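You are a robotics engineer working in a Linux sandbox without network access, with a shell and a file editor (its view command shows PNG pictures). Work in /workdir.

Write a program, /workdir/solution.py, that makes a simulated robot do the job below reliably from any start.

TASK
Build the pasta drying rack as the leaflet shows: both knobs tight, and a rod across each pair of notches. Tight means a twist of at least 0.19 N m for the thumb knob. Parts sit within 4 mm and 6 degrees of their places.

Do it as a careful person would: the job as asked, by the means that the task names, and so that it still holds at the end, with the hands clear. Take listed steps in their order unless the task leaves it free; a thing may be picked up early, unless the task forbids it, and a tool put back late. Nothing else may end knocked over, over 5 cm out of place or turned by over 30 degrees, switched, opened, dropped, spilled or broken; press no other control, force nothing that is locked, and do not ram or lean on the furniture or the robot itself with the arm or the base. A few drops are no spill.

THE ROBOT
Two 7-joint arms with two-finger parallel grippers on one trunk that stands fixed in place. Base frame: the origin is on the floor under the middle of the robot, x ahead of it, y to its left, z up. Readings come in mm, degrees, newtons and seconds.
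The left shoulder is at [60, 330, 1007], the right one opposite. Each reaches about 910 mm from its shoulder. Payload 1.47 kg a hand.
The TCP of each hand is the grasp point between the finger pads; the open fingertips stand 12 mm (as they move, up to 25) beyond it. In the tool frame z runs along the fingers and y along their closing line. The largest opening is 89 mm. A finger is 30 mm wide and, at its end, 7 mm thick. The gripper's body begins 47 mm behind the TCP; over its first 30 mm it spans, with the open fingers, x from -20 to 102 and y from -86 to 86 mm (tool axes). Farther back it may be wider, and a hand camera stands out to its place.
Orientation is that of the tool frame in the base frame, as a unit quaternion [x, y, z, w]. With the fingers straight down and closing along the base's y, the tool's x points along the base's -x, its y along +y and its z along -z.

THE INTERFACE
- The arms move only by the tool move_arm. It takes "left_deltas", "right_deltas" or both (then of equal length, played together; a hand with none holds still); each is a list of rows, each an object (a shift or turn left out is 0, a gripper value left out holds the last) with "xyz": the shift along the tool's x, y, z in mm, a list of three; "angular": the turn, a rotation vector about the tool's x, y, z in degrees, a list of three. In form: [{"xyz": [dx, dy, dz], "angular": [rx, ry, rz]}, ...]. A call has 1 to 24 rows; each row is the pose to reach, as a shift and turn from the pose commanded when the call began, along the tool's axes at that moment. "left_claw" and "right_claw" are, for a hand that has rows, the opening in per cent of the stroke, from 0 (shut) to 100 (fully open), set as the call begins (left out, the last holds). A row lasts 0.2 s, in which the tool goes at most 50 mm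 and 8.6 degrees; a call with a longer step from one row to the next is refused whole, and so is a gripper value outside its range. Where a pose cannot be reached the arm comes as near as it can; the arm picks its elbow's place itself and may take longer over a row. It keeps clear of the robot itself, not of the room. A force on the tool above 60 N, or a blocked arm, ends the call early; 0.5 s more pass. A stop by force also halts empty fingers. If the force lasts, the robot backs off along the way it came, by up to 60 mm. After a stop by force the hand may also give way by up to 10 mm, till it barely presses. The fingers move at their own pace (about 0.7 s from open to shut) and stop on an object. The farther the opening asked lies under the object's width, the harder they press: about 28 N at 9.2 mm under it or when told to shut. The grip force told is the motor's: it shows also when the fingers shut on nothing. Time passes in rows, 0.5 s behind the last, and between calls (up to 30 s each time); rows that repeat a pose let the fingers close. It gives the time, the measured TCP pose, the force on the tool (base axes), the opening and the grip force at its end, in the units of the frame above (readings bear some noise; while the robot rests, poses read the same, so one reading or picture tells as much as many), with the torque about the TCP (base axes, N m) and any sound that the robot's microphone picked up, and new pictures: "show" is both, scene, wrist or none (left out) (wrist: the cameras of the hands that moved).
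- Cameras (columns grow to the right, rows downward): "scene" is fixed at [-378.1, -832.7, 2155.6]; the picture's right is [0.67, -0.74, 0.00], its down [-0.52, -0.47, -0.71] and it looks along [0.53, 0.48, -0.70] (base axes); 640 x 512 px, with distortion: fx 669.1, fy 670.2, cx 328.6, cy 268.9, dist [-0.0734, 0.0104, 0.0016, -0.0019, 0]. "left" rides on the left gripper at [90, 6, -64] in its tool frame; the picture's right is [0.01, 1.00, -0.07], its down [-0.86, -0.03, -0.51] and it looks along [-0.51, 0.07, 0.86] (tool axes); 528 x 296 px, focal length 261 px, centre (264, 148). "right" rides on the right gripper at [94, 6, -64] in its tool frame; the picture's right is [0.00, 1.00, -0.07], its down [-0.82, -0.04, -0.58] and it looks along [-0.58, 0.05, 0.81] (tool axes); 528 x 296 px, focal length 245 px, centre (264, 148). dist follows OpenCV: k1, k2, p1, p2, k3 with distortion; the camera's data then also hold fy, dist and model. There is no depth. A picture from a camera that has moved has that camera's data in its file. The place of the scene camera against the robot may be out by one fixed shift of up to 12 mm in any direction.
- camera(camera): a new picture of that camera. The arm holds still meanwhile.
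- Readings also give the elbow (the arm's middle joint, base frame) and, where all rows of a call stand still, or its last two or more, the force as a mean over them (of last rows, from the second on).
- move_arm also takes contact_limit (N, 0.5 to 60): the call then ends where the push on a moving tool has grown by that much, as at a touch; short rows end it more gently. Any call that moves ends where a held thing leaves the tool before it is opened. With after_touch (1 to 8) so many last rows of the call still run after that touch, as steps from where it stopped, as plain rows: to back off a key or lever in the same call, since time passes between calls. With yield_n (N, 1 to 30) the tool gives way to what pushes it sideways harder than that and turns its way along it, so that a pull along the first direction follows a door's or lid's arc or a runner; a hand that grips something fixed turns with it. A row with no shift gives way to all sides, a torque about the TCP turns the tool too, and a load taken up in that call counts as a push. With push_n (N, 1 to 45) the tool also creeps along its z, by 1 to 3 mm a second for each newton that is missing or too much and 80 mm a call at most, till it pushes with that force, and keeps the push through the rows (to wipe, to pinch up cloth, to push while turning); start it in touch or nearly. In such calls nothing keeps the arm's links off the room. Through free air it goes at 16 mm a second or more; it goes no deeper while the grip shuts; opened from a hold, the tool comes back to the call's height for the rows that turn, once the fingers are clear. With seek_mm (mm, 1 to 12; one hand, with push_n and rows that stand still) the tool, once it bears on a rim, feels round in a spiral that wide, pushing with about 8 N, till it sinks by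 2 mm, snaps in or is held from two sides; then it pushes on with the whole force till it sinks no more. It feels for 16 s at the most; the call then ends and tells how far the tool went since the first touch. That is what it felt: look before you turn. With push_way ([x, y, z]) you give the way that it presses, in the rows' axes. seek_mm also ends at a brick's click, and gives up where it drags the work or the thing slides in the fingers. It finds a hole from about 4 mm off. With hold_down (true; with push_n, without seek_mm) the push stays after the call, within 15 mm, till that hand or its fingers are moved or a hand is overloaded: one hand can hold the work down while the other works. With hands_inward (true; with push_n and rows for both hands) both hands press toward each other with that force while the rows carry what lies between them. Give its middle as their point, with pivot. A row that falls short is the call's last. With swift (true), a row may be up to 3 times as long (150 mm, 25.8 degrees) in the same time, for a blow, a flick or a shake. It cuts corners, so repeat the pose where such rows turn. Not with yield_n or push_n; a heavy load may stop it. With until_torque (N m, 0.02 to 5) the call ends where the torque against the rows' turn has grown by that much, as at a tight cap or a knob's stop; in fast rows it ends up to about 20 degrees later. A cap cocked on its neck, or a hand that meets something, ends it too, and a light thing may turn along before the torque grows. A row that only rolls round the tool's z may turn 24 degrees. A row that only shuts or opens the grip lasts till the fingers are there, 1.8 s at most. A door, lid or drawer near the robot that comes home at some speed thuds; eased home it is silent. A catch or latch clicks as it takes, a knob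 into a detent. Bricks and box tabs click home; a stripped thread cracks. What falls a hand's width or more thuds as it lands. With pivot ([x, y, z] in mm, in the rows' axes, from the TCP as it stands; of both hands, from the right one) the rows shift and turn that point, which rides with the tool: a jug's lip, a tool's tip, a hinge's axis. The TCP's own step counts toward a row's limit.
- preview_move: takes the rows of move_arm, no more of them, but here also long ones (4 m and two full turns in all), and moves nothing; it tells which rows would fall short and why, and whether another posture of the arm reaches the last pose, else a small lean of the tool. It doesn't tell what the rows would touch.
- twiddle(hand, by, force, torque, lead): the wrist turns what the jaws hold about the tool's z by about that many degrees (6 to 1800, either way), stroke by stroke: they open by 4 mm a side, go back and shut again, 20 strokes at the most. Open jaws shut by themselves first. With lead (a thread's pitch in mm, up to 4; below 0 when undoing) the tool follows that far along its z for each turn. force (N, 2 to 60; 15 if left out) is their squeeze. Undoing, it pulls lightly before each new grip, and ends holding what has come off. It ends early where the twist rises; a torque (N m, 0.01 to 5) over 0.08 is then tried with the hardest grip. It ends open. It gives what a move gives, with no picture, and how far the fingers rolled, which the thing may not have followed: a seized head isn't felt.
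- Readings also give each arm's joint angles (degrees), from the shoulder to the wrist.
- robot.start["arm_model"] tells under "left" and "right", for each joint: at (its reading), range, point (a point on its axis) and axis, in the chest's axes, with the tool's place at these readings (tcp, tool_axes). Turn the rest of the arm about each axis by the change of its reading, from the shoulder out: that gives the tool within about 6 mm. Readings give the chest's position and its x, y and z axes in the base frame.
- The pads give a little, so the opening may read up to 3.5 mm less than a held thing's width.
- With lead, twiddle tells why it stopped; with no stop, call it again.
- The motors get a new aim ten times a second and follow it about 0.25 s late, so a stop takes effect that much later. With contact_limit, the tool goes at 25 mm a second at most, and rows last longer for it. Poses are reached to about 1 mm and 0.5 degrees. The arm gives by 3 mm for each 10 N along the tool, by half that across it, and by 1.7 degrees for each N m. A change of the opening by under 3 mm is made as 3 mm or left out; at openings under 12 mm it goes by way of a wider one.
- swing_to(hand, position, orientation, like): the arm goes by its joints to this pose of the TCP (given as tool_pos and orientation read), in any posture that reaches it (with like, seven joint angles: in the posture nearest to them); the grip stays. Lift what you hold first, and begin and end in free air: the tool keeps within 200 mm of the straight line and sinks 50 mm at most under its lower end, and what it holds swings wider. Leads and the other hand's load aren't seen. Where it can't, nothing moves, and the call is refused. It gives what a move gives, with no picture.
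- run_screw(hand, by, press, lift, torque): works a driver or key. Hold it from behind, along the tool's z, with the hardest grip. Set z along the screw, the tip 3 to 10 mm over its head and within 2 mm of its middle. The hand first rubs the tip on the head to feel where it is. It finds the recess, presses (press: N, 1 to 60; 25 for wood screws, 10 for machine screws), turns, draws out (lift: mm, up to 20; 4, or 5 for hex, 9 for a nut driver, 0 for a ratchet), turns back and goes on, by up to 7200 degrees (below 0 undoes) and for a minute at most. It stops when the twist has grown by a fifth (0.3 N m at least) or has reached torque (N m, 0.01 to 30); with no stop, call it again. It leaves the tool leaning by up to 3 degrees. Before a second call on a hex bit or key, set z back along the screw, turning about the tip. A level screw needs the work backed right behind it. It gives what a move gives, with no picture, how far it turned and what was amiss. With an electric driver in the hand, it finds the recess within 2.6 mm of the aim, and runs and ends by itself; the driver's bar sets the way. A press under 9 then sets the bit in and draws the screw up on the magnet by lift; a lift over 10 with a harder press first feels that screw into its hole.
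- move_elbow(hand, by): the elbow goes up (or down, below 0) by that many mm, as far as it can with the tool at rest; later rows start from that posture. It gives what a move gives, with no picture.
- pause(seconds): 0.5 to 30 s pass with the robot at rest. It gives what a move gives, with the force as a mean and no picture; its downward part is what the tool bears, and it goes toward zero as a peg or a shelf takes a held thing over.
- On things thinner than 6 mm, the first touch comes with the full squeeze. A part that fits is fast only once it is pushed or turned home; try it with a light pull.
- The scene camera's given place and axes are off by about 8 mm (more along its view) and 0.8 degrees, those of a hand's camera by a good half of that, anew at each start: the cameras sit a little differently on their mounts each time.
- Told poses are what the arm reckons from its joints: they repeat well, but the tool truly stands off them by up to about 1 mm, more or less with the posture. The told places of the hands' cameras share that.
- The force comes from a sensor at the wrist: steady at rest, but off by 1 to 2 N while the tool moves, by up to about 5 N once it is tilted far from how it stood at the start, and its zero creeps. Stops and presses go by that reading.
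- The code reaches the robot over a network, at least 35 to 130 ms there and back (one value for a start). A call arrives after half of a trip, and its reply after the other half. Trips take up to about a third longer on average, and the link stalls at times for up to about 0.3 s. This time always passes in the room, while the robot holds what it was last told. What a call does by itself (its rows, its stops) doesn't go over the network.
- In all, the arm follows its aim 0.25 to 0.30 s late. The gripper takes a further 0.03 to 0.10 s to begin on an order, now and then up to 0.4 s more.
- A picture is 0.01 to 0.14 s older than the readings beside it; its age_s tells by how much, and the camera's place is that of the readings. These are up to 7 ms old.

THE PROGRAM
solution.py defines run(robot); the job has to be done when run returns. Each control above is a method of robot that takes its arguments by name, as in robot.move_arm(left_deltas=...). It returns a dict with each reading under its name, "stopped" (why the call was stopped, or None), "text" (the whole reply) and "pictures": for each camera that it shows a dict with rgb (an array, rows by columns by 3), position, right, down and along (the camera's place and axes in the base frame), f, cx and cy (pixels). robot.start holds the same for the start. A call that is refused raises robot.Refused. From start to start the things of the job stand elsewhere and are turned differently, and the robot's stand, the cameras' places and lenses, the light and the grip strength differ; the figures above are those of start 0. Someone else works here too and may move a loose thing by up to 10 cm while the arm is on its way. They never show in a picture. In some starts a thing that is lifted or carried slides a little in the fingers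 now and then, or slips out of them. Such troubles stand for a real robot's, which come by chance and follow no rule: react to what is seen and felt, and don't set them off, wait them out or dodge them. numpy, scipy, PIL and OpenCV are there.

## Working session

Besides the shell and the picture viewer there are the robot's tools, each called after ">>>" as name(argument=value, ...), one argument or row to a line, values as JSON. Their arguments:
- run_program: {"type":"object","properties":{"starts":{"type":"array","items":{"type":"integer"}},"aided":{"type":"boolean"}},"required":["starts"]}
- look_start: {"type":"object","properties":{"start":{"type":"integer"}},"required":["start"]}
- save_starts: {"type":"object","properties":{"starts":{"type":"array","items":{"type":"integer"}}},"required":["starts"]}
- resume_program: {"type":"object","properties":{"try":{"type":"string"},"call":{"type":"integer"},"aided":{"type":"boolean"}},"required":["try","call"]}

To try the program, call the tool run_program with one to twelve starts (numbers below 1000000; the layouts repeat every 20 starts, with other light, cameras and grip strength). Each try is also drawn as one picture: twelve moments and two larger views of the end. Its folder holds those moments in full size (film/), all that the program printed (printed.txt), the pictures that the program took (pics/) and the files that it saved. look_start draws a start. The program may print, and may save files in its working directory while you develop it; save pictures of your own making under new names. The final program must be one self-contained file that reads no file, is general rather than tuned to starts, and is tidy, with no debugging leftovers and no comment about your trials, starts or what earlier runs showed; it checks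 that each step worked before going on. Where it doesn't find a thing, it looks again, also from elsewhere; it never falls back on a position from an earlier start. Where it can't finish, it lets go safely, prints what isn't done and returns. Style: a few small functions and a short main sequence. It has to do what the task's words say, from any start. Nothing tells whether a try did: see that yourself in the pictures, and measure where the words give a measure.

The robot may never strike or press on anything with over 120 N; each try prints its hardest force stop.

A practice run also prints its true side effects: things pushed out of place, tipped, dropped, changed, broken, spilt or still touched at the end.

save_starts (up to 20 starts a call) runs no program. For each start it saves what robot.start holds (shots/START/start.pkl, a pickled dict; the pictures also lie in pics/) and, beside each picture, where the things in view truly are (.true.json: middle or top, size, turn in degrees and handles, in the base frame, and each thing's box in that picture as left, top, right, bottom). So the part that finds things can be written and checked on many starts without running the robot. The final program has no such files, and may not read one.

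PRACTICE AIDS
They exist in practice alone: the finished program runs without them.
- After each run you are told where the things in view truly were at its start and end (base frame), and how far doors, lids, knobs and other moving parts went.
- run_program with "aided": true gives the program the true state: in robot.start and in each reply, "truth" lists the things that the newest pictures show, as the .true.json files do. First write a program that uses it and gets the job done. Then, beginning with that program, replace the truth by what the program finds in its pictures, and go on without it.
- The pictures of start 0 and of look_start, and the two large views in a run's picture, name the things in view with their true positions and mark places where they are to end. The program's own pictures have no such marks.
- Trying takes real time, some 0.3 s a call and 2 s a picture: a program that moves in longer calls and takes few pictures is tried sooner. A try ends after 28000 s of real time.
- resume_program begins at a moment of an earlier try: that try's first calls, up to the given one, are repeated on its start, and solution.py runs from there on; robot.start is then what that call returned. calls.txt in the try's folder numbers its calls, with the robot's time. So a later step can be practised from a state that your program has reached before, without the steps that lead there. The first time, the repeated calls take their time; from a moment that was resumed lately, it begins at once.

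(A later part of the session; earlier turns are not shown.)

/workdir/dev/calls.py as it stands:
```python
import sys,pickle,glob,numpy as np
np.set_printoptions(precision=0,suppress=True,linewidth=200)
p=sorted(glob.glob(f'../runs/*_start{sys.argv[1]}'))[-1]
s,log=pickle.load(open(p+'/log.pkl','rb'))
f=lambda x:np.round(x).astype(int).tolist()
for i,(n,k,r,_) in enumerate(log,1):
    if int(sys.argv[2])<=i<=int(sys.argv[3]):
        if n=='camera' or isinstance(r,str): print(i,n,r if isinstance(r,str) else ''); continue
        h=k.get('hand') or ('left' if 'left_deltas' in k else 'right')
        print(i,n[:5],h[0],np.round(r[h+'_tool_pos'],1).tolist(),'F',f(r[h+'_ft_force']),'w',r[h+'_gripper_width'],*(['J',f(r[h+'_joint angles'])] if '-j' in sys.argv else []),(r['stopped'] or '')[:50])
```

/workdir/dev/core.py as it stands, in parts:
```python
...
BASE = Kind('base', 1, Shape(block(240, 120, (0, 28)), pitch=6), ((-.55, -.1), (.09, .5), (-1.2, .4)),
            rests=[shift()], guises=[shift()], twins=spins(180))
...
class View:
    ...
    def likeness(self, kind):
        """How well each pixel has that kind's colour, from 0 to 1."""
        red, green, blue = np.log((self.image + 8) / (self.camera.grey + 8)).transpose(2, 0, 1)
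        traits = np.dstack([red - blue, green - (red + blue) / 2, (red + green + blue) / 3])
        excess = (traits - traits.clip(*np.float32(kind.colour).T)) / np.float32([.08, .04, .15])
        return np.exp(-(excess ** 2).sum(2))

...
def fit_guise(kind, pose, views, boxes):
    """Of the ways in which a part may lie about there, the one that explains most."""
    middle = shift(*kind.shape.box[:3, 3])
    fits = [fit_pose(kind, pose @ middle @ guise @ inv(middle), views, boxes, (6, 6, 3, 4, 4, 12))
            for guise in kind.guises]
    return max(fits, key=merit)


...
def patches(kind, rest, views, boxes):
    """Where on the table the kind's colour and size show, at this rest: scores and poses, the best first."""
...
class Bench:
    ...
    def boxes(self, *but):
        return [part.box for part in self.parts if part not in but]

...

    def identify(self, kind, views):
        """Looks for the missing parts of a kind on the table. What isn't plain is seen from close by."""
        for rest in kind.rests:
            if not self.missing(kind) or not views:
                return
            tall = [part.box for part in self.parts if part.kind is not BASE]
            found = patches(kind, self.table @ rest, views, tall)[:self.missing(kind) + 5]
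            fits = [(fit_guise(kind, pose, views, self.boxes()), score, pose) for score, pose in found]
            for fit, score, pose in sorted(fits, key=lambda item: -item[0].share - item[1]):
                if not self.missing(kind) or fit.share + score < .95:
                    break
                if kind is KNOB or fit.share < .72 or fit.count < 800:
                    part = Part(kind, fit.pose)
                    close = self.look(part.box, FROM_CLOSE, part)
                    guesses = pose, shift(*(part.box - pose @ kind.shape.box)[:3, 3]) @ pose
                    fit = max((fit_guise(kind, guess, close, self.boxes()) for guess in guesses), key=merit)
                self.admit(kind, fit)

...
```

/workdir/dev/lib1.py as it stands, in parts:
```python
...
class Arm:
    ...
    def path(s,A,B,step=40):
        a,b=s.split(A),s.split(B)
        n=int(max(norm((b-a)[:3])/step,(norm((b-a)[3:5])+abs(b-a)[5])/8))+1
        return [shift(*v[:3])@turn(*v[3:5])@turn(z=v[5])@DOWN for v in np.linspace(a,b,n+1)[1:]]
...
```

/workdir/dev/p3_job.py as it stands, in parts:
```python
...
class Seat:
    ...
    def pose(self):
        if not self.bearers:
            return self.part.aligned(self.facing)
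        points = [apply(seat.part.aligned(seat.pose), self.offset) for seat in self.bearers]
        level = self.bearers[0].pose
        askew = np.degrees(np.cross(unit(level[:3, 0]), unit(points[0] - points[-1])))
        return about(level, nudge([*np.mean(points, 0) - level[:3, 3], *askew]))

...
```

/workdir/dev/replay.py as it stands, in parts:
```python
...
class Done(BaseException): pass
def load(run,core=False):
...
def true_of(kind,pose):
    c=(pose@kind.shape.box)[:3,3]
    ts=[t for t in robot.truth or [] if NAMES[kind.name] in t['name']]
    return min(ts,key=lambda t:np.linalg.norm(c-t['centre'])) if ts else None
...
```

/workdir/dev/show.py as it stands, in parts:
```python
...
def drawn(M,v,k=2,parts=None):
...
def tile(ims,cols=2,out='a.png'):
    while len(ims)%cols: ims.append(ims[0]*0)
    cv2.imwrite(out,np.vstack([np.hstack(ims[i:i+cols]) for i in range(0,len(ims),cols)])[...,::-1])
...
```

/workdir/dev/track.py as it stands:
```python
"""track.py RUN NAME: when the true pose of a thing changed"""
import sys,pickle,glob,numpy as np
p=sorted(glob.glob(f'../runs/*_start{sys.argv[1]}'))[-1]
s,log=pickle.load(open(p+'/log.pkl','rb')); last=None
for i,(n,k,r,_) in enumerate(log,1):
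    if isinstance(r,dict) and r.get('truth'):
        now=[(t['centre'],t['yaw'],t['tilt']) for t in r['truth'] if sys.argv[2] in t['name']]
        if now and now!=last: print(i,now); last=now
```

>>> run_program(
  starts=[28,20,4,5,6,10,11,12],
  aided=true,
)

```text
start 28: the program ran to its end; ended at 965 s after 760 calls; force stops 0; side effects: none; picture: runs/019_start28/film.png
truly, at the start (base frame, mm): green marble base middle [591.0, 118.0, 753.0], turned -170.0 degrees; rack post middle [639.0, 482.0, 852.0], turned 11.0 degrees; notched crossbar middle [455.0, 394.0, 758.0], turned -85.0 degrees; rack post middle [650.0, 359.0, 852.0], turned -85.0 degrees; notched crossbar middle [515.0, 399.0, 758.0], turned -85.0 degrees; drying rod middle [521.0, -283.0, 762.0], turned 18.0 degrees; drying rod middle [556.0, -271.0, 762.0], turned 18.0 degrees; drying rod middle [593.0, -259.0, 762.0], turned -162.0 degrees; drying rod middle [629.0, -247.0, 762.0], turned -162.0 degrees; drying rod middle [665.0, -236.0, 762.0], turned -162.0 degrees; drying rod middle [700.0, -224.0, 762.0], turned -162.0 degrees; thumb knob middle [744.0, 285.0, 749.0], turned -177.0 degrees; thumb knob middle [593.0, 289.0, 757.0], turned -143.0 degrees; purple drying mat middle [610.0, -253.0, 749.0], turned -72.0 degrees; blue drying mat middle [558.0, 402.0, 751.0], turned -85.0 degrees
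truly, at the end (base frame, mm): green marble base middle [591.0, 118.0, 753.0], turned -170.0 degrees; rack post middle [500.0, 102.0, 854.0], turned 10.0 degrees; notched crossbar middle [500.0, 102.0, 935.0], turned 100.0 degrees; rack post middle [682.0, 134.0, 854.0], turned -80.0 degrees; notched crossbar middle [683.0, 135.0, 935.0], turned 100.0 degrees; drying rod middle [521.0, -283.0, 762.0], turned 18.0 degrees; drying rod middle [556.0, -271.0, 762.0], turned 18.0 degrees; drying rod middle [593.0, -259.0, 762.0], turned -162.0 degrees; drying rod middle [629.0, -247.0, 762.0], turned -162.0 degrees; drying rod middle [665.0, -236.0, 762.0], turned -162.0 degrees; drying rod middle [700.0, -224.0, 762.0], turned -162.0 degrees; thumb knob middle [586.0, 377.0, 761.0], turned 78.0 degrees; thumb knob middle [593.0, 289.0, 757.0], turned -143.0 degrees
Setback: the left arm finds no clear way.
Setback: the left arm finds no clear way.
Setback: the left arm finds no clear way.
Setback: the left arm finds no clear way.
Setback: the left arm finds no clear way.
Setback: the left arm finds no clear way.
Setback: the left arm finds no clear way.
Not done: knob, knob, rod, rod, rod, rod, rod, rod.

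start 20: the program ran to its end; ended at 1293 s after 558 calls; force stops 0; side effects: none; picture: runs/019_start20/film.png
truly, at the start (base frame, mm): green marble base middle [663.0, -67.0, 750.0], turned -91.0 degrees; rack post middle [679.0, 317.0, 847.0], turned -89.0 degrees; notched crossbar middle [497.0, 232.0, 755.0], turned -86.0 degrees; rack post middle [688.0, 195.0, 847.0], turned -86.0 degrees; notched crossbar middle [556.0, 236.0, 755.0], turned -86.0 degrees; drying rod middle [556.0, -364.0, 760.0], turned -177.0 degrees; drying rod middle [595.0, -362.0, 760.0], turned -177.0 degrees; drying rod middle [635.0, -360.0, 760.0], turned -177.0 degrees; drying rod middle [675.0, -358.0, 760.0], turned -177.0 degrees; drying rod middle [713.0, -357.0, 760.0], turned 3.0 degrees; drying rod middle [753.0, -355.0, 760.0], turned 3.0 degrees; thumb knob middle [711.0, 348.0, 754.0], turned 105.0 degrees; thumb knob middle [643.0, 353.0, 754.0], turned 165.0 degrees; blue drying mat middle [598.0, 240.0, 748.0], turned -86.0 degrees; purple drying mat middle [654.0, -359.0, 747.0], turned -87.0 degrees
truly, at the end (base frame, mm): green marble base middle [668.0, -66.0, 750.0], turned -96.0 degrees; rack post middle [677.0, 25.0, 849.0], turned -97.0 degrees; notched crossbar middle [677.0, 25.0, 929.0], turned -8.0 degrees; rack post middle [659.0, -158.0, 849.0], turned -4.0 degrees; notched crossbar middle [659.0, -158.0, 929.0], turned 176.0 degrees; drying rod middle [567.0, -57.0, 934.0], turned -6.0 degrees; drying rod middle [599.0, -60.0, 934.0], turned -6.0 degrees; drying rod middle [631.0, -63.0, 934.0], turned -6.0 degrees; drying rod middle [704.0, -71.0, 934.0], turned -6.0 degrees; drying rod middle [736.0, -74.0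, 934.0], turned -6.0 degrees; drying rod middle [768.0, -77.0, 934.0], turned -6.0 degrees; thumb knob middle [677.0, 25.0, 951.0], turned -112.0 degrees; thumb knob middle [659.0, -158.0, 951.0], turned 55.0 degrees
The rack is built.

start 4: the program ran to its end; ended at 1179 s after 572 calls; force stops 0; side effects: none; picture: runs/019_start4/film.png
truly, at the start (base frame, mm): green marble base middle [410.0, 37.0, 753.0], turned 165.0 degrees; rack post middle [547.0, 420.0, 846.0], turned 85.0 degrees; notched crossbar middle [312.0, 458.0, 750.0], turned -100.0 degrees; rack post middle [537.0, 303.0, 846.0], turned -95.0 degrees; notched crossbar middle [418.0, 362.0, 758.0], turned -95.0 degrees; drying rod middle [319.0, -241.0, 763.0], turned 8.0 degrees; drying rod middle [358.0, -235.0, 763.0], turned 8.0 degrees; drying rod middle [399.0, -229.0, 763.0], turned -172.0 degrees; drying rod middle [438.0, -223.0, 763.0], turned -172.0 degrees; drying rod middle [477.0, -218.0, 763.0], turned -172.0 degrees; drying rod middle [517.0, -212.0, 763.0], turned -172.0 degrees; thumb knob middle [578.0, 217.0, 750.0], turned -147.0 degrees; thumb knob middle [366.0, 255.0, 757.0], turned -67.0 degrees; purple drying mat middle [418.0, -226.0, 750.0], turned -82.0 degrees; pasta rack leaflet middle [713.0, -11.0, 877.0], turned -94.0 degrees; blue drying mat middle [459.0, 359.0, 751.0], turned -95.0 degrees
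truly, at the end (base frame, mm): green marble base middle [410.0, 37.0, 753.0], turned 165.0 degrees; rack post middle [325.0, 60.0, 848.0], turned 75.0 degrees; notched crossbar middle [325.0, 61.0, 925.0], turned 75.0 degrees; rack post middle [495.0, 15.0, 848.0], turned -104.0 degrees; notched crossbar middle [495.0, 15.0, 925.0], turned 75.0 degrees; drying rod middle [419.0, 72.0, 930.0], turned 75.0 degrees; drying rod middle [385.0, -56.0, 930.0], turned 75.0 degrees; drying rod middle [392.0, -26.0, 930.0], turned -105.0 degrees; drying rod middle [400.0, 4.0, 930.0], turned -105.0 degrees; drying rod middle [436.0, 131.0, 930.0], turned -105.0 degrees; drying rod middle [427.0, 102.0, 930.0], turned -105.0 degrees; thumb knob middle [495.0, 15.0, 946.0], turned 73.0 degrees; thumb knob middle [325.0, 60.0, 946.0], turned -108.0 degrees; blue drying mat middle [459.0, 359.0, 751.0], turned -95.0 degrees
Setback: the base does not show clearly.
Setback: the base does not show clearly.
Setback: the base does not show clearly.
The rack is built.

start 5: the program ran to its end; ended at 1136 s after 511 calls; force stops 0; side effects: none; picture: runs/019_start5/film.png
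truly, at the start (base frame, mm): green marble base middle [414.0, 13.0, 744.0], turned -88.0 degrees; rack post middle [485.0, 380.0, 836.0], turned 93.0 degrees; notched crossbar middle [311.0, 302.0, 749.0], turned -87.0 degrees; rack post middle [492.0, 265.0, 836.0], turned -87.0 degrees; notched crossbar middle [367.0, 305.0, 749.0], turned -87.0 degrees; drying rod middle [331.0, -279.0, 754.0], turned 0.0 degrees; drying rod middle [372.0, -280.0, 754.0], turned 0.0 degrees; drying rod middle [415.0, -280.0, 754.0], turned 180.0 degrees; drying rod middle [456.0, -280.0, 754.0], turned 180.0 degrees; drying rod middle [497.0, -280.0, 754.0], turned 180.0 degrees; drying rod middle [538.0, -280.0, 754.0], turned 180.0 degrees; thumb knob middle [555.0, 272.0, 744.0], turned 93.0 degrees; thumb knob middle [521.0, 316.0, 748.0], turned -116.0 degrees; pasta rack leaflet middle [692.0, -69.0, 857.0], turned -92.0 degrees; purple drying mat middle [435.0, -280.0, 741.0], turned -90.0 degrees; blue drying mat middle [407.0, 308.0, 742.0], turned -87.0 degrees
truly, at the end (base frame, mm): green marble base middle [414.0, 13.0, 744.0], turned -88.0 degrees; rack post middle [410.0, 100.0, 838.0], turned 94.0 degrees; notched crossbar middle [410.0, 100.0, 915.0], turned 3.0 degrees; rack post middle [416.0, -74.0, 838.0], turned -177.0 degrees; notched crossbar middle [416.0, -74.0, 915.0], turned -179.0 degrees; drying rod middle [347.0, 10.0, 920.0], turned -178.0 degrees; drying rod middle [378.0, 11.0, 920.0], turned -178.0 degrees; drying rod middle [317.0, 9.0, 920.0], turned 2.0 degrees; drying rod middle [479.0, 16.0, 920.0], turned 2.0 degrees; drying rod middle [510.0, 15.0, 920.0], turned 2.0 degrees; drying rod middle [448.0, 13.0, 920.0], turned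 2.0 degrees; thumb knob middle [410.0, 100.0, 935.0], turned 21.0 degrees; thumb knob middle [416.0, -74.0, 935.0], turned -179.0 degrees; blue drying mat middle [407.0, 308.0, 742.0], turned -87.0 degrees
The rack is built.

start 6: the program ran to its end; ended at 1192 s after 503 calls; force stops 0; side effects: none; picture: runs/019_start6/film.png
truly, at the start (base frame, mm): green marble base middle [533.0, 104.0, 759.0], turned -173.0 degrees; rack post middle [598.0, 408.0, 849.0], turned 86.0 degrees; notched crossbar middle [420.0, 354.0, 764.0], turned -94.0 degrees; rack post middle [590.0, 295.0, 849.0], turned -94.0 degrees; notched crossbar middle [474.0, 350.0, 764.0], turned -94.0 degrees; drying rod middle [413.0, -322.0, 768.0], turned 11.0 degrees; drying rod middle [449.0, -315.0, 768.0], turned 11.0 degrees; drying rod middle [487.0, -308.0, 768.0], turned -169.0 degrees; drying rod middle [524.0, -301.0, 768.0], turned -169.0 degrees; drying rod middle [560.0, -294.0, 768.0], turned -169.0 degrees; drying rod middle [596.0, -288.0, 768.0], turned -169.0 degrees; thumb knob middle [663.0, 287.0, 755.0], turned 14.0 degrees; thumb knob middle [661.0, 242.0, 755.0], turned 102.0 degrees; blue drying mat middle [513.0, 348.0, 757.0], turned -94.0 degrees; purple drying mat middle [505.0, -305.0, 756.0], turned -79.0 degrees
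truly, at the end (base frame, mm): green marble base middle [533.0, 104.0, 759.0], turned -173.0 degrees; rack post middle [449.0, 94.0, 851.0], turned 96.0 degrees; notched crossbar middle [449.0, 94.0, 926.0], turned 95.0 degrees; rack post middle [617.0, 114.0, 851.0], turned -81.0 degrees; notched crossbar middle [617.0, 114.0, 926.0], turned 97.0 degrees; drying rod middle [529.0, 138.0, 930.0], turned 97.0 degrees; drying rod middle [543.0, 10.0, 930.0], turned 97.0 degrees; drying rod middle [527.0, 167.0, 930.0], turned 97.0 degrees; drying rod middle [539.0, 40.0, 930.0], turned -83.0 degrees; drying rod middle [537.0, 70.0, 930.0], turned -83.0 degrees; drying rod middle [524.0, 197.0, 930.0], turned 97.0 degrees; thumb knob middle [617.0, 114.0, 945.0], turned -150.0 degrees; thumb knob middle [449.0, 94.0, 945.0], turned -27.0 degrees
The rack is built.

start 10: the program ran to its end; ended at 1128 s after 485 calls; force stops 0; side effects: none; picture: runs/019_start10/film.png
truly, at the start (base frame, mm): green marble base middle [474.0, 38.0, 745.0], turned 3.0 degrees; rack post middle [549.0, 437.0, 835.0], turned -94.0 degrees; notched crossbar middle [371.0, 381.0, 750.0], turned -93.0 degrees; rack post middle [543.0, 324.0, 835.0], turned -93.0 degrees; notched crossbar middle [426.0, 378.0, 750.0], turned -93.0 degrees; drying rod middle [319.0, -296.0, 754.0], turned -173.0 degrees; drying rod middle [361.0, -291.0, 754.0], turned -173.0 degrees; drying rod middle [404.0, -286.0, 754.0], turned -173.0 degrees; drying rod middle [446.0, -281.0, 754.0], turned -173.0 degrees; drying rod middle [486.0, -277.0, 754.0], turned 7.0 degrees; drying rod middle [529.0, -272.0, 754.0], turned 7.0 degrees; thumb knob middle [545.0, 224.0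, 741.0], turned -157.0 degrees; thumb knob middle [577.0, 295.0, 749.0], turned 24.0 degrees; purple drying mat middle [424.0, -284.0, 742.0], turned -83.0 degrees; blue drying mat middle [465.0, 375.0, 743.0], turned -93.0 degrees; pasta rack leaflet middle [747.0, 172.0, 865.0], turned -92.0 degrees
truly, at the end (base frame, mm): green marble base middle [474.0, 38.0, 745.0], turned 3.0 degrees; rack post middle [388.0, 34.0, 837.0], turned -178.0 degrees; notched crossbar middle [388.0, 33.0, 913.0], turned 91.0 degrees; rack post middle [559.0, 42.0, 837.0], turned -86.0 degrees; notched crossbar middle [560.0, 42.0, 913.0], turned 93.0 degrees; drying rod middle [472.0, 72.0, 917.0], turned -87.0 degrees; drying rod middle [476.0, -57.0, 917.0], turned -87.0 degrees; drying rod middle [471.0, 102.0, 917.0], turned -87.0 degrees; drying rod middle [476.0, -27.0, 917.0], turned -87.0 degrees; drying rod middle [476.0, 4.0, 917.0], turned 93.0 degrees; drying rod middle [471.0, 132.0, 917.0], turned 93.0 degrees; thumb knob middle [388.0, 34.0, 933.0], turned 76.0 degrees; thumb knob middle [559.0, 42.0, 933.0], turned 129.0 degrees; blue drying mat middle [465.0, 375.0, 743.0], turned -93.0 degrees
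The rack is built.

start 11: the program ran to its end; ended at 1201 s after 516 calls; force stops 0; side effects: none; picture: runs/019_start11/film.png
truly, at the start (base frame, mm): green marble base middle [432.0, 37.0, 753.0], turned -87.0 degrees; rack post middle [463.0, 423.0, 844.0], turned 94.0 degrees; notched crossbar middle [292.0, 343.0, 758.0], turned -86.0 degrees; rack post middle [472.0, 309.0, 844.0], turned -86.0 degrees; notched crossbar middle [347.0, 347.0, 758.0], turned -86.0 degrees; drying rod middle [354.0, -349.0, 765.0], turned 13.0 degrees; drying rod middle [396.0, -339.0, 765.0], turned 13.0 degrees; drying rod middle [437.0, -329.0, 765.0], turned 13.0 degrees; drying rod middle [479.0, -319.0, 765.0], turned 13.0 degrees; drying rod middle [522.0, -309.0, 765.0], turned -167.0 degrees; drying rod middle [563.0, -299.0, 765.0], turned -167.0 degrees; thumb knob middle [504.0, 350.0, 757.0], turned -126.0 degrees; thumb knob middle [456.0, 252.0, 757.0], turned -45.0 degrees; blue drying mat middle [387.0, 350.0, 751.0], turned -86.0 degrees; purple drying mat middle [459.0, -324.0, 751.0], turned -77.0 degrees; pasta rack leaflet middle [709.0, 142.0, 877.0], turned -82.0 degrees
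truly, at the end (base frame, mm): green marble base middle [432.0, 37.0, 753.0], turned -87.0 degrees; rack post middle [427.0, 123.0, 846.0], turned 93.0 degrees; notched crossbar middle [427.0, 122.0, 922.0], turned 3.0 degrees; rack post middle [438.0, -49.0, 846.0], turned -177.0 degrees; notched crossbar middle [437.0, -48.0, 922.0], turned -177.0 degrees; drying rod middle [467.0, 39.0, 926.0], turned -177.0 degrees; drying rod middle [337.0, 33.0, 926.0], turned -176.0 degrees; drying rod middle [367.0, 34.0, 926.0], turned -177.0 degrees; drying rod middle [398.0, 36.0, 926.0], turned -176.0 degrees; drying rod middle [497.0, 41.0, 926.0], turned 4.0 degrees; drying rod middle [528.0, 42.0, 926.0], turned 3.0 degrees; thumb knob middle [438.0, -49.0, 942.0], turned 148.0 degrees; thumb knob middle [427.0, 123.0, 942.0], turned -73.0 degrees; blue drying mat middle [387.0, 350.0, 751.0], turned -86.0 degrees; purple drying mat middle [459.0, -324.0, 751.0], turned -77.0 degrees
The rack is built.

start 12: the program ran to its end; ended at 784 s after 607 calls; force stops 0; side effects: none; picture: runs/019_start12/film.png
truly, at the start (base frame, mm): green marble base middle [485.0, 137.0, 754.0], turned -100.0 degrees; rack post middle [479.0, 532.0, 854.0], turned 96.0 degrees; notched crossbar middle [294.0, 438.0, 759.0], turned -84.0 degrees; rack post middle [493.0, 407.0, 854.0], turned -84.0 degrees; notched crossbar middle [355.0, 445.0, 759.0], turned -84.0 degrees; drying rod middle [390.0, -206.0, 763.0], turned -2.0 degrees; drying rod middle [431.0, -207.0, 763.0], turned 178.0 degrees; drying rod middle [468.0, -209.0, 763.0], turned -2.0 degrees; drying rod middle [507.0, -210.0, 763.0], turned -2.0 degrees; drying rod middle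 [545.0, -211.0, 763.0], turned -2.0 degrees; drying rod middle [584.0, -212.0, 763.0], turned -2.0 degrees; thumb knob middle [534.0, 359.0, 758.0], turned -75.0 degrees; thumb knob middle [432.0, 331.0, 758.0], turned -17.0 degrees; blue drying mat middle [399.0, 449.0, 752.0], turned -84.0 degrees; purple drying mat middle [488.0, -209.0, 750.0], turned -92.0 degrees; pasta rack leaflet middle [718.0, 177.0, 874.0], turned -85.0 degrees
truly, at the end (base frame, mm): green marble base middle [485.0, 137.0, 754.0], turned -100.0 degrees; rack post middle [479.0, 532.0, 854.0], turned 96.0 degrees; notched crossbar middle [294.0, 438.0, 759.0], turned -84.0 degrees; rack post middle [550.0, 412.0, 766.0], turned -84.0 degrees; notched crossbar middle [355.0, 445.0, 759.0], turned -84.0 degrees; drying rod middle [390.0, -206.0, 763.0], turned -2.0 degrees; drying rod middle [431.0, -207.0, 763.0], turned 178.0 degrees; drying rod middle [468.0, -209.0, 763.0], turned -2.0 degrees; drying rod middle [507.0, -210.0, 763.0], turned -2.0 degrees; drying rod middle [545.0, -211.0, 763.0], turned -2.0 degrees; drying rod middle [584.0, -212.0, 763.0], turned -2.0 degrees; thumb knob middle [534.0, 359.0, 758.0], turned -75.0 degrees; thumb knob middle [432.0, 331.0, 758.0], turned -17.0 degrees; blue drying mat middle [399.0, 449.0, 752.0], turned -84.0 degrees
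Setback: a post does not go in.
Setback: a post does not go in.
Setback: a post does not go in.
Setback: a post does not go in.
Setback: a post does not go in.
Setback: a post does not go in.
Setback: a post does not go in.
Not done: post, post, crossbar, crossbar, knob, knob, rod, rod, rod, rod, rod, rod.
```

```bash
cd /workdir/dev && ls ../runs | grep 018; python3 chk.py 019; (timeout 500 python3 replay.py 019_start12 0 260 -v 2>&1 | cut -c1-230 | uniq | head -40) 
```

```text
019_start10 base moved 0mm 0d | post 0.9mm 1d |sbar 1.0mm 2d |knob 0.7mm 0d | rod 2.9mm 0d
019_start11 base moved 0mm 0d | post 1.0mm 0d |sbar 0.7mm 0d |knob 1.1mm 0d | rod 1.7mm 1d
019_start12 base moved 0mm 0d | post 219.1mm 9d |sbar 459.7mm 7d |knob 357.1mm 0d | rod 392.8mm 1d
019_start20 base moved 5mm -5d | post 1.0mm 2d |sbar 1.4mm 2d |knob 1.0mm 0d | rod 1.7mm 0d
019_start28 base moved 0mm 0d | post 0.7mm 0d |sbar 1.2mm 0d |knob 289.1mm 0d | rod 494.4mm 8d
019_start4 base moved 0mm 0d | post 0.6mm 1d |sbar 1.5mm 0d |knob 0.6mm 0d | rod 1.5mm 0d
019_start5 base moved 0mm 0d | post 1.0mm 2d |sbar 1.0mm 1d |knob 1.1mm 0d | rod 1.5mm 0d
019_start6 base moved 0mm 0d | post 0.3mm 2d |sbar 0.4mm 2d |knob 0.5mm 0d | rod 2.4mm 0d
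36 admit post True 0.88/1291 e[-1.1 -0.8  0.3] y-84 t0
43 admit post True 0.88/710 e[-0.5 -1.   0.8] y96 t0
92 admit post True 0.89/1904 e[-0.6 -1.  -0.2] y-84 t0
92 admit post True 0.79/928 e[ 0.3 -0.8 -2.1] y96 t0
92 admit crossbar True 0.84/5440 e[-0.6 -0.7 -0.3] y-84 t0
92 admit crossbar True 0.82/3690 e[ 0.2 -0.1 -0.1] y-84 t0
92 admit rod True 0.87/2069 e[-0.4  1.4  3.2] y-2 t90
92 admit rod True 0.85/2028 e[-1.2  0.5  3.1] y178 t90
92 admit rod True 0.83/1992 e[-0.3  0.8  2.5] y-2 t90
92 admit rod True 0.81/2054 e[-1.   0.3  2.8] y-2 t90
92 admit rod True 0.84/2136 e[-0.6  1.5  3.3] y-2 t90
92 admit rod True 0.82/1995 e[-1.3 -1.5  3.2] y-2 t90
103 admit knob True 0.83/353 e[-1.2  0.2  0.1] y-17 t0
116 admit knob True 0.88/312 e[-0.9 -0.4  0.1] y-75 t0
116 pick post left [492.4 406.1 913.1] e[-0.6 -1.  -0.2] y-84 t0
182 set_in post left lean0 slip [-0.4  0.  -1. ] 0.5 e[-2.1  1.2 17.2] y-100 t1 pecks [17.2 17.1 17.  17.  17.2 16.9 16.6 16.8 16.7 16.9 16.8 16.6 16.5 16.7 16.2 16.3 16.2 16.2]
187 >> Setback: a post does not go in.
242 set_in post left lean0 slip [-0.2  0.  -1.2] -0.1 e[-0.8 -0.  17.1] y-100 t1 pecks [16.2 16.  16.  16.  15.8 16.  15.7 15.6 15.5 15.8 15.7 15.6 15.4 15.4 15.2 15.3 15.  14.9]
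247 >> Setback: a post does not go in.
260 set_in post left lean1 slip [-0.5  0.   0.2] 0.9 e[-0.5  0.4 13.9] y-100 t1 pecks [13.6 13.6 13.4 13.4]
260 end
```

```bash
cd /workdir/dev && python3 calls.py 12 118 136; python3 track.py 12 "rack post" | awk '$1>115 && $1<136' | cut -c1-140; python3 show.py 019_start12 122 129; cat show.py | head -30
```

```text
118 swing l [395.0, 362.9, 960.5] F [0, 0, 0] w 46.7 
119 swing l [345.4, 380.1, 1022.9] F [0, 0, 0] w 46.7 
120 swing l [492.6, 406.4, 992.6] F [0, 0, 0] w 46.7 
121 camera 
122 move_ l [492.9, 406.4, 984.8] F [0, 0, 0] w 46.7 
123 move_ l [492.4, 406.0, 922.6] F [0, 0, 0] w 46.7 
124 camera 
125 move_ l [492.2, 406.0, 922.4] F [0, 0, 0] w 20.7 
126 move_ l [491.8, 406.2, 961.0] F [0, 0, -1] w 20.7 
127 swing l [517.9, 229.4, 964.1] F [0, 0, -1] w 20.7 
128 swing l [468.6, 45.0, 964.5] F [0, 0, -1] w 20.7 
129 camera 
130 move_ l [468.7, 43.0, 963.9] F [0, 0, -1] w 20.7 
131 move_ l [469.2, 43.0, 942.3] F [0, 0, 0] w 20.7 stopped in row 11 (left hand): the force on the to
132 move_ l [469.4, 42.9, 946.0] F [0, 0, -1] w 20.7 
133 move_ l [468.8, 41.9, 947.0] F [0, 1, -1] w 20.7 
134 move_ l [469.3, 41.4, 942.2] F [0, 0, 0] w 20.7 stopped in row 5 (left hand): the force on the too
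135 move_ l [468.8, 41.3, 946.2] F [1, 0, -1] w 20.7 
136 move_ l [469.3, 44.5, 946.0] F [0, -1, 0] w 20.7 
125 [([479.0, 532.0, 854.0], 96.0, 0), ([493.0, 406.0, 854.0], -85.0, 0)]
126 [([479.0, 532.0, 854.0], 96.0, 0), ([494.0, 406.0, 875.0], -84.0, 0)]
127 [([479.0, 532.0, 854.0], 96.0, 0), ([520.0, 229.0, 878.0], -92.0, 0)]
128 [([479.0, 532.0, 854.0], 96.0, 0), ([471.0, 45.0, 879.0], -100.0, 1)]
129 [([479.0, 532.0, 854.0], 96.0, 0), ([471.0, 44.0, 879.0], -100.0, 1)]
130 [([479.0, 532.0, 854.0], 96.0, 0), ([470.0, 43.0, 878.0], -100.0, 0)]
131 [([479.0, 532.0, 854.0], 96.0, 0), ([470.0, 43.0, 856.0], -100.0, 1)]
132 [([479.0, 532.0, 854.0], 96.0, 0), ([470.0, 43.0, 860.0], -100.0, 1)]
133 [([479.0, 532.0, 854.0], 96.0, 0), ([470.0, 42.0, 861.0], -100.0, 1)]
134 [([479.0, 532.0, 854.0], 96.0, 0), ([470.0, 42.0, 856.0], -100.0, 1)]
135 [([479.0, 532.0, 854.0], 96.0, 0), ([470.0, 42.0, 860.0], -100.0, 1)]
import replay,sys,cv2,numpy as np
def grab(run,stop,core=False):
    M,R=replay.load(run,core); R.stop=stop; replay.lo=1e9; replay.hook(M,0); V={}
    g=M.Arm.picture
    def pic(a):
        v=g(a); v.i=R.i; v.truth=R.truth; b=getattr(M,'bench',None)
        v.parts=[(p.kind,p.pose.copy(),b.screens(p)) for p in b.parts] if b else []
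        if a.held: v.parts.append((a.held.kind,a.pose@a.grip,[]))
        V[R.i]=v; return v
    M.Arm.picture=pic
    try: M.run(R)
    except (replay.Done,R.Refused): pass
    return M,V
def drawn(M,v,k=2,parts=None):
    im=cv2.resize(v.image.clip(0,255).astype(np.uint8),None,fx=k,fy=k,interpolation=cv2.INTER_CUBIC)
    for kind,pose,scr in (v.parts if parts is None else parts):
        tc=M.inv(v.pose)@pose; p=kind.shape.outline(M.inv(tc)[:3,3])[0]
        h=M.hidden(v.pose[:3,3],M.apply(pose,p),M.box_faces(v.screens+scr))
        for (x,y) in (v.pixels(M.apply(tc,p[~h]))+.5)*k-.5:
            if abs(x)<5000 and abs(y)<5000: cv2.circle(im,(round(x),round(y)),0 if k<2 else 1,(255,0,0),-1)
    cv2.putText(im,str(getattr(v,'i','')),(4,16),0,.6,(255,255,0),2)
    return im
def tile(ims,cols=2,out='a.png'):
    while len(ims)%cols: ims.append(ims[0]*0)
    cv2.imwrite(out,np.vstack([np.hstack(ims[i:i+cols]) for i in range(0,len(ims),cols)])[...,::-1])
if __name__=='__main__':
    ids=[int(x) for x in sys.argv[2:] if x[0]!='-']; M,V=grab(sys.argv[1],max(ids),'-c' in sys.argv)
    ids=[max(j for j in V if j<=i) for i in ids]
    tile([drawn(M,V[i],2 if len(ids)==1 else 1.25) for i in ids],min(2,len(ids)))
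```

View /workdir/dev/a.png

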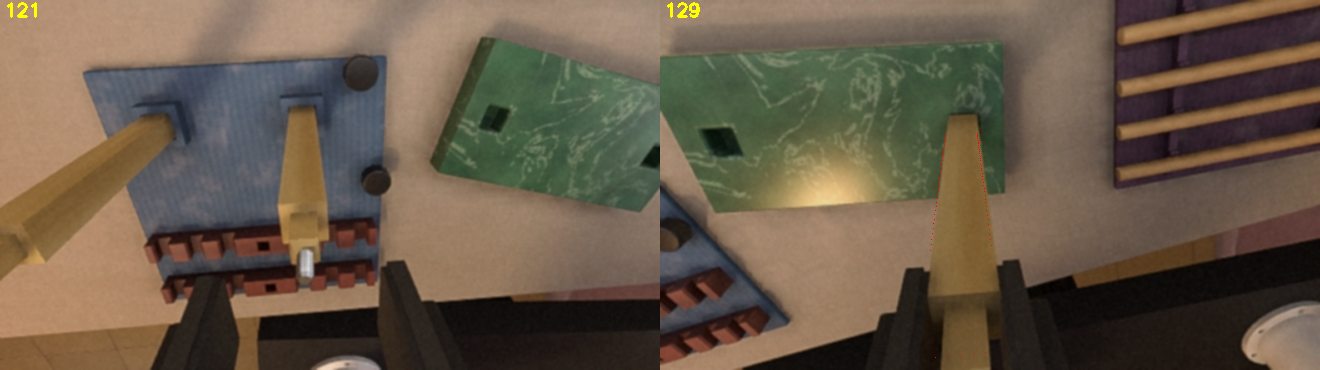

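```bash
cd /workdir/dev && (timeout 500 python3 replay.py 019_start12 260 2>&1 | cut -c1-200 | uniq | head -40); python3 track.py 12 "rack post" | tail -8 | cut -c1-140; python3 calls.py 12 598 607
```

```text
302 set_in post left lean1 slip [-0.5  0.   0.2] 0.9 e[-0.5  0.4 13.9] y-100 t1 pecks [13.6 13.6 13.4 13.4 13.2 13.3 12.9 12.9 12.9 13.  12.9 12.7 12.5 12.7 12.3 12.4 12.4 12.3]
307 >> Setback: a post does not go in.
362 set_in post left lean2 slip [-0.6  0.   0.7] 2.3 e[-0.7  0.1 12. ] y170 t1 pecks [29.7 29.7 29.6 14.5 14.4 14.5 14.3 14.3 14.3 14.5 14.5 14.4 14.5 14.6 14.4 14.3 14.1 14.2]
367 >> Setback: a post does not go in.
422 set_in post left lean2 slip [-0.5  0.   0.6] 2.2 e[-2.   0.3 15.4] y-100 t2 pecks [15.1 15.4 15.1 15.2 15.1 15.3 15.  14.8 14.8 15.  14.9 14.9 14.8 14.9 14.8 14.3 14.7 14.3]
427 >> Setback: a post does not go in.
482 set_in post left lean2 slip [-0.5  0.  -1.6] 2.3 e[-0.2 -1.3 20.8] y-10 t2 pecks [20.4 20.4 20.6 20.5 20.4 20.3 20.3 20.4 20.5 20.1 20.3 20.5 20.3 20.4 20.3 20.1 20.2 20. ]
487 >> Setback: a post does not go in.
542 set_in post left lean2 slip [-0.4  0.  -2.2] 2.4 e[-2.8  0.6 21.1] y-100 t3 pecks [20.8 20.6 20.5 20.5 20.5 20.5 20.3 20.3 20.3 20.2 20.5 20.4 20.2 20.2 19.9 19.8 19.9 19.9]
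547 >> Setback: a post does not go in.
603 set_in post left lean4 slip [-0.7  0.  -2.5] 3.3 e[-1.4 -0.4 21.7] y-84 t2 pecks [38.4 38.  37.9 37.5 37.8 37.6 37.4 37.2 37.2 36.8 18.7 17.8 16.9 16.  15.4 14.4 12.2 11.3]
607 >> Not done: post, post, crossbar, crossbar, knob, knob, rod, rod, rod, rod, rod, rod.
597 [([479.0, 532.0, 854.0], 96.0, 0), ([476.0, 407.0, 852.0], -84.0, 18)]
598 [([479.0, 532.0, 854.0], 96.0, 0), ([475.0, 407.0, 856.0], -84.0, 18)]
599 [([479.0, 532.0, 854.0], 96.0, 0), ([470.0, 401.0, 856.0], -84.0, 18)]
600 [([479.0, 532.0, 854.0], 96.0, 0), ([470.0, 401.0, 851.0], -84.0, 20)]
601 [([479.0, 532.0, 854.0], 96.0, 0), ([468.0, 401.0, 855.0], -84.0, 20)]
602 [([479.0, 532.0, 854.0], 96.0, 0), ([471.0, 404.0, 856.0], -84.0, 20)]
603 [([479.0, 532.0, 854.0], 96.0, 0), ([471.0, 404.0, 850.0], -84.0, 21)]
604 [([479.0, 532.0, 854.0], 96.0, 0), ([550.0, 412.0, 766.0], -84.0, 103)]
598 move_ l [494.8, 408.9, 939.1] F [0, 0, -1] w 20.7 
599 move_ l [489.5, 403.6, 939.4] F [0, 0, -1] w 20.7 
600 move_ l [490.8, 403.4, 932.9] F [0, -1, -1] w 20.7 stopped in row 6 (left hand): the force on the too
601 move_ l [489.5, 403.5, 937.0] F [0, -1, -1] w 20.7 
602 move_ l [492.1, 406.2, 938.0] F [0, 0, -1] w 20.7 
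603 move_ l [492.9, 406.3, 932.0] F [0, 0, -1] w 20.7 stopped in row 6 (left hand): the force on the too
604 move_ l [492.3, 405.7, 932.3] F [0, 0, 0] w 34.0 
605 move_ l [496.5, 407.0, 1002.0] F [0, -1, 0] w 34.0 
606 swing l [393.0, 454.6, 1081.3] F [0, -1, 0] w 34.0 
607 swing l [279.9, 461.8, 1127.3] F [0, 0, 0] w 34.0 
```

```bash
cd /workdir/dev && mkdir -p hand && cat > grab_hand.py <<'E'
import replay,sys,pickle,numpy as np
for run in sys.argv[1:]:
    M,R=replay.load(run); M.print=lambda *a:0; replay.lo=1e9; out=[]; g=M.see_slip
    def ss(arm,view):
        t=replay.true_of(arm.held.kind,arm.pose@arm.grip)
        out.append(dict(run=run,i=R.i,kind=arm.held.kind.name,pic=R.log[R.i-1][2]['pictures'][arm.side],err=arm.camera.error,grey=arm.camera.grey,screens=view.screens,pose=arm.pose,slip=arm.slip,hold=arm.hold,truth=t,opening=arm.opening))
        return g(arm,view)
    M.see_slip=ss
    try: M.run(R)
    except BaseException as e: pass
    pickle.dump(out,open(f'hand/{run}.pkl','wb'))
E
nohup python3 grab_hand.py $(ls ../runs | grep -E '^(019|016|012|011)' | sort -r) > /dev/null 2>&1 &
(timeout 500 python3 replay.py 019_start28 144 2>&1 | cut -c1-200 | uniq | head -30)
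```

```text
144 seat 2 post True [ 0.2 -0.2 -1. ] [-0.  -0.   0.4]
144 pick knob left [744.2 285.2 745.3] e[0.2 0.2 0.5] y-177 t180
158 set_in knob left lean0 slip [-0.3  0.   1.2] -0.0 e[-0.1 -0.1 -0.1] y43 t180 pecks [-1.6]
175 pick knob left [578.4 440.8 753.5] e[ 0.5 -0.2  0.7] y43 t180
192 set_in knob left lean31 slip [ 0.5 -0.  -1.1] 0.8 e[1.3 0.1 0.4] y90 t90 pecks [-5.8]
292 REFUSED it found no way ther
375 REFUSED it found no way ther
435 REFUSED it found no way ther
583 REFUSED it found no way ther
665 pick crossbar left [515.9 399.5 758.7] e[0.9 0.5 0.7] y-85 t0
682 set_in crossbar left lean0 slip [-0.   0.   4.7] -0.2 e[ 0.5 -0.1  0.5] y100 t0 pecks [-4.4]
689 cros 2v 0.87/911 d4.1 e[ 0.5  0.2 -0.1] y100 t0 | knob 2v 0.50/220 d2.9 e[  88.4 -155.1  205.7] y-143 t0
689 seat 3 crossbar True [ 1.2 -0.1 -0.7] [0.2 0.7 0. ]
689 pick crossbar left [456.2 394.3 758.7] e[1.2 0.3 0.7] y-85 t0
706 set_in crossbar left lean0 slip [-0.   0.  -0.9] -0.1 e[-0.   0.1  0.4] y100 t0 pecks [1.]
713 knob 2v 0.35/220 d0.9 e[ -94.3 -186.4  206.3] y-143 t0 | knob 2v 0.50/220 d0.7 e[  90.9 -153.6  205.9] y-143 t0
713 seat 4 crossbar True [-0.3  0.7  0.4] [ 0.  -0.3 -0.1]
745 pick knob left [588.6 187.  758.4] e[ -4.7 -98.9  -1.3] y-143 t0
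748 >> Setback: the left arm finds no clear way.
748 pick knob left [588.6 187.  758.4] e[ -4.7 -98.9  -1.3] y-143 t0
750 >> Setback: the left arm finds no clear way.
750 pick knob left [588.6 187.  758.4] e[ -4.7 -98.9  -1.3] y-143 t0
752 >> Setback: the left arm finds no clear way.
752 pick knob left [588.6 187.  758.4] e[ -4.7 -98.9  -1.3] y-143 t0
754 >> Setback: the left arm finds no clear way.
754 pick knob left [588.6 187.  758.4] e[ -4.7 -98.9  -1.3] y-143 t0
756 >> Setback: the left arm finds no clear way.
756 pick knob left [588.6 187.  758.4] e[ -4.7 -98.9  -1.3] y-143 t0
758 >> Setback: the left arm finds no clear way.
758 pick knob left [588.6 187.  758.4] e[ -4.7 -98.9  -1.3] y-143 t0
```

```bash
cd /workdir/dev && python3 track.py 28 "knob" | awk '$1>186' | head -8 | cut -c1-140; (timeout 500 python3 replay.py 019_start28 192 260 -vv 2>&1 | cut -c1-160 | uniq | head -20); python3 calls.py 28 189 225 | grep -v camera | cut -c1-60 | paste - - 
```

```text
187 [([578.0, 441.0, 815.0], 43.0, 180), ([593.0, 289.0, 757.0], -143.0, 0)]
188 [([568.0, 409.0, 792.0], 66.0, 116), ([593.0, 289.0, 757.0], -143.0, 0)]
189 [([587.0, 379.0, 798.0], 90.0, 90), ([593.0, 289.0, 757.0], -143.0, 0)]
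191 [([586.0, 380.0, 798.0], 88.0, 89), ([593.0, 289.0, 757.0], -143.0, 0)]
192 [([586.0, 380.0, 764.0], 88.0, 89), ([593.0, 289.0, 757.0], -143.0, 0)]
193 [([586.0, 377.0, 761.0], 78.0, 86), ([593.0, 289.0, 757.0], -143.0, 0)]
192 set_in knob left lean31 slip [ 0.5 -0.  -1.1] 0.8 e[1.3 0.1 0.4] y90 t90 pecks [-5.8]
203 admit knob False 0.00/0 e[-120.5 -191.5   -1.1] y-143 t0
213 admit knob False 0.50/373 e[ 225.1 -315.     3.6] y-143 t0
221 admit knob False 0.41/322 e[-265.1 -273.5   -2.1] y-143 t0
228 admit knob False 0.38/318 e[-261.6 -335.7    2.1] y-143 t0
239 admit knob False 0.49/395 e[ 209.2 -293.3   26.7] y-143 t0
247 admit knob False 0.50/387 e[-248.1 -313.4   23.1] y-143 t0
255 admit knob False 0.54/230 e[ 350.2 -304.1   17.2] y-143 t0
260 end
189 swing l [605.0, 379.1, 810.9] F [-1, 0, 0] w 28.4 	191 move_ l [604.3, 379.5, 811.3] F [-1, 0, 0] w 28.4 
192 move_ l [604.4, 379.6, 776.5] F [0, 0, 0] w 28.4 	193 move_ l [604.3, 379.6, 776.5] F [0, 0, 0] w 38.3 
194 move_ l [639.8, 379.2, 837.4] F [-1, 0, 0] w 38.3 	195 swing l [650.1, 359.9, 951.6] F [0, 0, 0] w 38.3 
196 swing l [628.2, 342.3, 1057.6] F [0, 0, 0] w 38.3 	198 swing l [587.6, 376.0, 1065.4] F [0, 0, 0] w 38.3 
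199 swing l [532.4, 399.5, 1058.4] F [-1, 0, 0] w 38.3 	201 swing l [558.2, 412.5, 1059.2] F [0, 0, 0] w 38.3 
202 swing l [572.6, 437.5, 1058.5] F [0, 0, 0] w 38.3 	204 swing l [674.9, 244.9, 1040.2] F [0, 0, 0] w 38.3 
205 swing l [666.1, -24.7, 1021.4] F [-1, 0, 0] w 38.3 	206 swing l [726.5, -59.9, 871.4] F [0, 0, 0] w 38.3 
208 swing l [753.7, -27.4, 880.4] F [0, 0, 0] w 38.3 	209 swing l [778.2, -1.7, 895.9] F [0, 0, 0] w 38.3 
211 swing l [710.8, 45.0, 1003.2] F [-1, 0, 0] w 38.3 	212 swing l [711.1, 45.4, 973.7] F [-1, 1, 0] w 38.3 
214 swing l [586.4, -19.6, 943.2] F [0, 0, 0] w 38.9 	215 swing l [443.5, -38.1, 907.1] F [0, 0, 0] w 38.3 
216 swing l [302.8, -8.0, 862.5] F [0, 0, 0] w 38.3 	218 swing l [359.8, -1.9, 861.8] F [-1, 0, 0] w 38.3 
220 swing l [335.4, 48.7, 862.3] F [0, 0, 0] w 38.3 	222 swing l [323.2, -1.2, 858.0] F [-1, 0, 0] w 38.3 
223 swing l [306.7, -66.8, 860.3] F [-1, 1, 0] w 38.3 	225 swing l [364.0, -65.9, 861.0] F [-1, 0, 0] w 38.3 
```

```bash
cd /workdir/dev && cat > at.py <<'E'
"""state(run, call, method): replays to the first call of a Bench method at or after that call; returns M, bench, args (cached as plain data)"""
import replay,sys,pickle,os,numpy as np,core
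def state(run,call,name):
    f=f'hand/at_{run}_{call}_{name}.st'
    if not os.path.exists(f):
        M,R=replay.load(run); M.print=lambda *a:0; replay.lo=1e9; o=M.Bench if hasattr(M.Bench,name) else M; g=getattr(o,name)
        def h(b,*a,**k):
            if R.i>=call:
                for arm in b.arms: arm.robot=None
                for kind in M.KINDS: kind.tag=kind.name
                class P(pickle.Pickler):
                    def persistent_id(s,x): return x.name if isinstance(x,M.Kind) else None
                P(open(f,'wb')).dump((b,a,R.truth)); raise replay.Done()
            return g(b,*a,**k)
        setattr(o,name,h)
        try: M.run(R)
        except replay.Done: pass
    sys.modules['sol']=core
    class U(pickle.Unpickler):
        def persistent_load(s,n): return [k for k in core.KINDS if k.name==n][0]
    return U(open(f,'rb')).load()
E
cat > t8.py <<'E'
from core import *
import core,at,show
b,(kind,views),T=at.state('019_start28',203,'identify')
for rest in kind.rests:
    tall = [part.box for part in b.parts if part.kind is not BASE]
    for s,p in patches(kind,b.table@rest,views,tall)[:8]:
        f=fit_guise(kind,p,views,b.boxes()); print(round(s,2),p[:3,3],round(f.share,2),f.count,f.pose[:3,3])
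show.tile([show.drawn(core,v,1.25,[]) for v in views]+[cv2.resize(np.uint8(views[1].likeness(kind)[...,None].repeat(3,2)*255),None,fx=1.25,fy=1.25)])
E
python3 t8.py
```

```text
Traceback (most recent call last):
  File "../runs/019_start28/solution.py", line 1239, in persist
    if step(bench, *details):
       ~~~~^^^^^^^^^^^^^^^^^
  File "../runs/019_start28/solution.py", line 1199, in turn_knobs
    bench.search(KNOB)
    ~~~~~~~~~~~~^^^^^^
  File "../runs/019_start28/solution.py", line 850, in search
    self.identify(kind, self.look(shift(*self.last_seen[kind][:2, 3]) @ self.table, FROM_ABOVE))
    ~~~~~~~~~~~~~^^^^^^^^^^^^^^^^^^^^^^^^^^^^^^^^^^^^^^^^^^^^^^^^^^^^^^^^^^^^^^^^^^^^^^^^^^^^^^^
  File "/workdir/dev/at.py", line 13, in h
    P(open(f,'wb')).dump((b,a,R.truth)); raise replay.Done()
                                         ^^^^^^^^^^^^^^^^^^^
replay.Done

During handling of the above exception, another exception occurred:

Traceback (most recent call last):
  File "/workdir/dev/t8.py", line 3, in <module>
    b,(kind,views),T=at.state('019_start28',203,'identify')
                     ~~~~~~~~^^^^^^^^^^^^^^^^^^^^^^^^^^^^^^
  File "/workdir/dev/at.py", line 16, in state
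    try: M.run(R)
         ~~~~~^^^
  File "../runs/019_start28/solution.py", line 1253, in run
    persist(bench, turn_knobs)
    ~~~~~~~^^^^^^^^^^^^^^^^^^^
  File "../runs/019_start28/solution.py", line 1241, in persist
    except (Setback, arm.robot.Refused) as setback:
                     ^^^^^^^^^^^^^^^^^
AttributeError: 'NoneType' object has no attribute 'Refused'
```

View /workdir/dev/a.png

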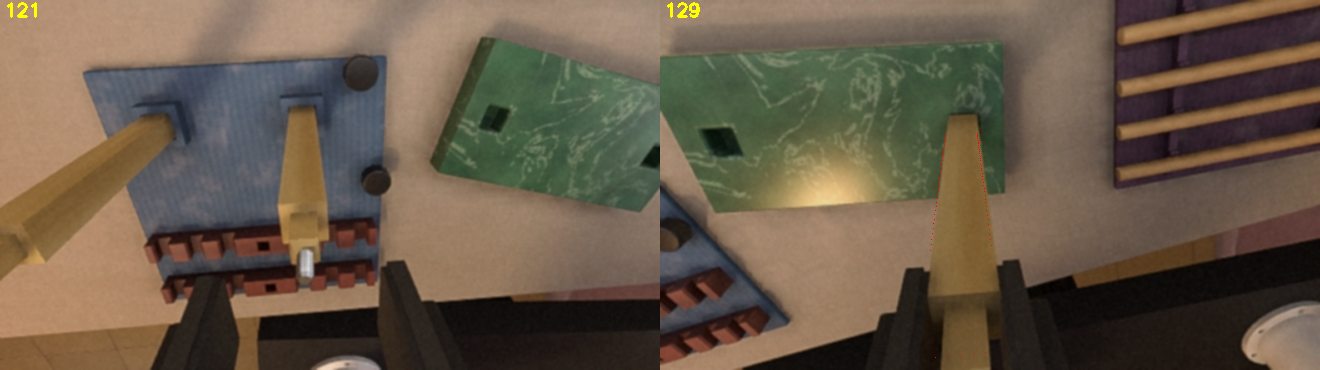

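```bash
cd /workdir/dev && sed -i 's/for arm in b.arms: arm.robot=None/pass/; s/def persistent_id(s,x): return x.name if isinstance(x,M.Kind) else None/def persistent_id(s,x): return x.name if isinstance(x,M.Kind) else "robot" if x is R else None/; s/return \[k for k in core.KINDS if k.name==n\]\[0\]/return ([k for k in core.KINDS if k.name==n]+[None])[0]/' at.py && rm -f hand/*.st && python3 t8.py; ls hand | wc -l
```

```text
0.42 [330.  -47.5 760.1] 0.6 136 [331.8 -46.9 756.7]
0.38 [472.5  97.5 760.1] 1.0 69 [474.1  88.1 759.2]
0.31 [820.  -27.5 760.1] 0.96 57 [823.4 -37.2 760.4]
0.31 [372.5 300.  760.1] 0.47 326 [370.4 297.9 752. ]
0.31 [327.5  15.  760.1] 0.71 128 [325.9  14.6 758.2]
0.29 [392.5  85.  760.1] 0.51 232 [388.7  84.9 753.6]
0.29 [585.  377.5 760.1] 0.94 399 [583.1 376.8 760.1]
0.27 [382.5 222.5 760.1] 0.75 120 [381.5 223.8 758.2]
0.44 [345.  -20.  782.9] 0.65 133 [344.6 -17.5 779.4]
0.34 [947.5 -15.  782.9] 0.69 154 [940.5 -23.5 780.4]
0.31 [342.5  37.5 782.9] 0.7 121 [339.8  36.6 781.1]
0.3 [805.   -2.5 782.9] 0.79 87 [802.1  -9.8 781.9]
0.29 [480.  120.  782.9] 0.62 294 [476.8 125.1 778.6]
0.27 [390.  300.  782.9] 0.42 213 [400.9 289.4 785.4]
0.27 [397.5 225.  782.9] 0.74 128 [397.3 226.2 779.7]
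0.26 [800.   87.5 782.9] 0.81 249 [800.1  91.1 779. ]
9
```

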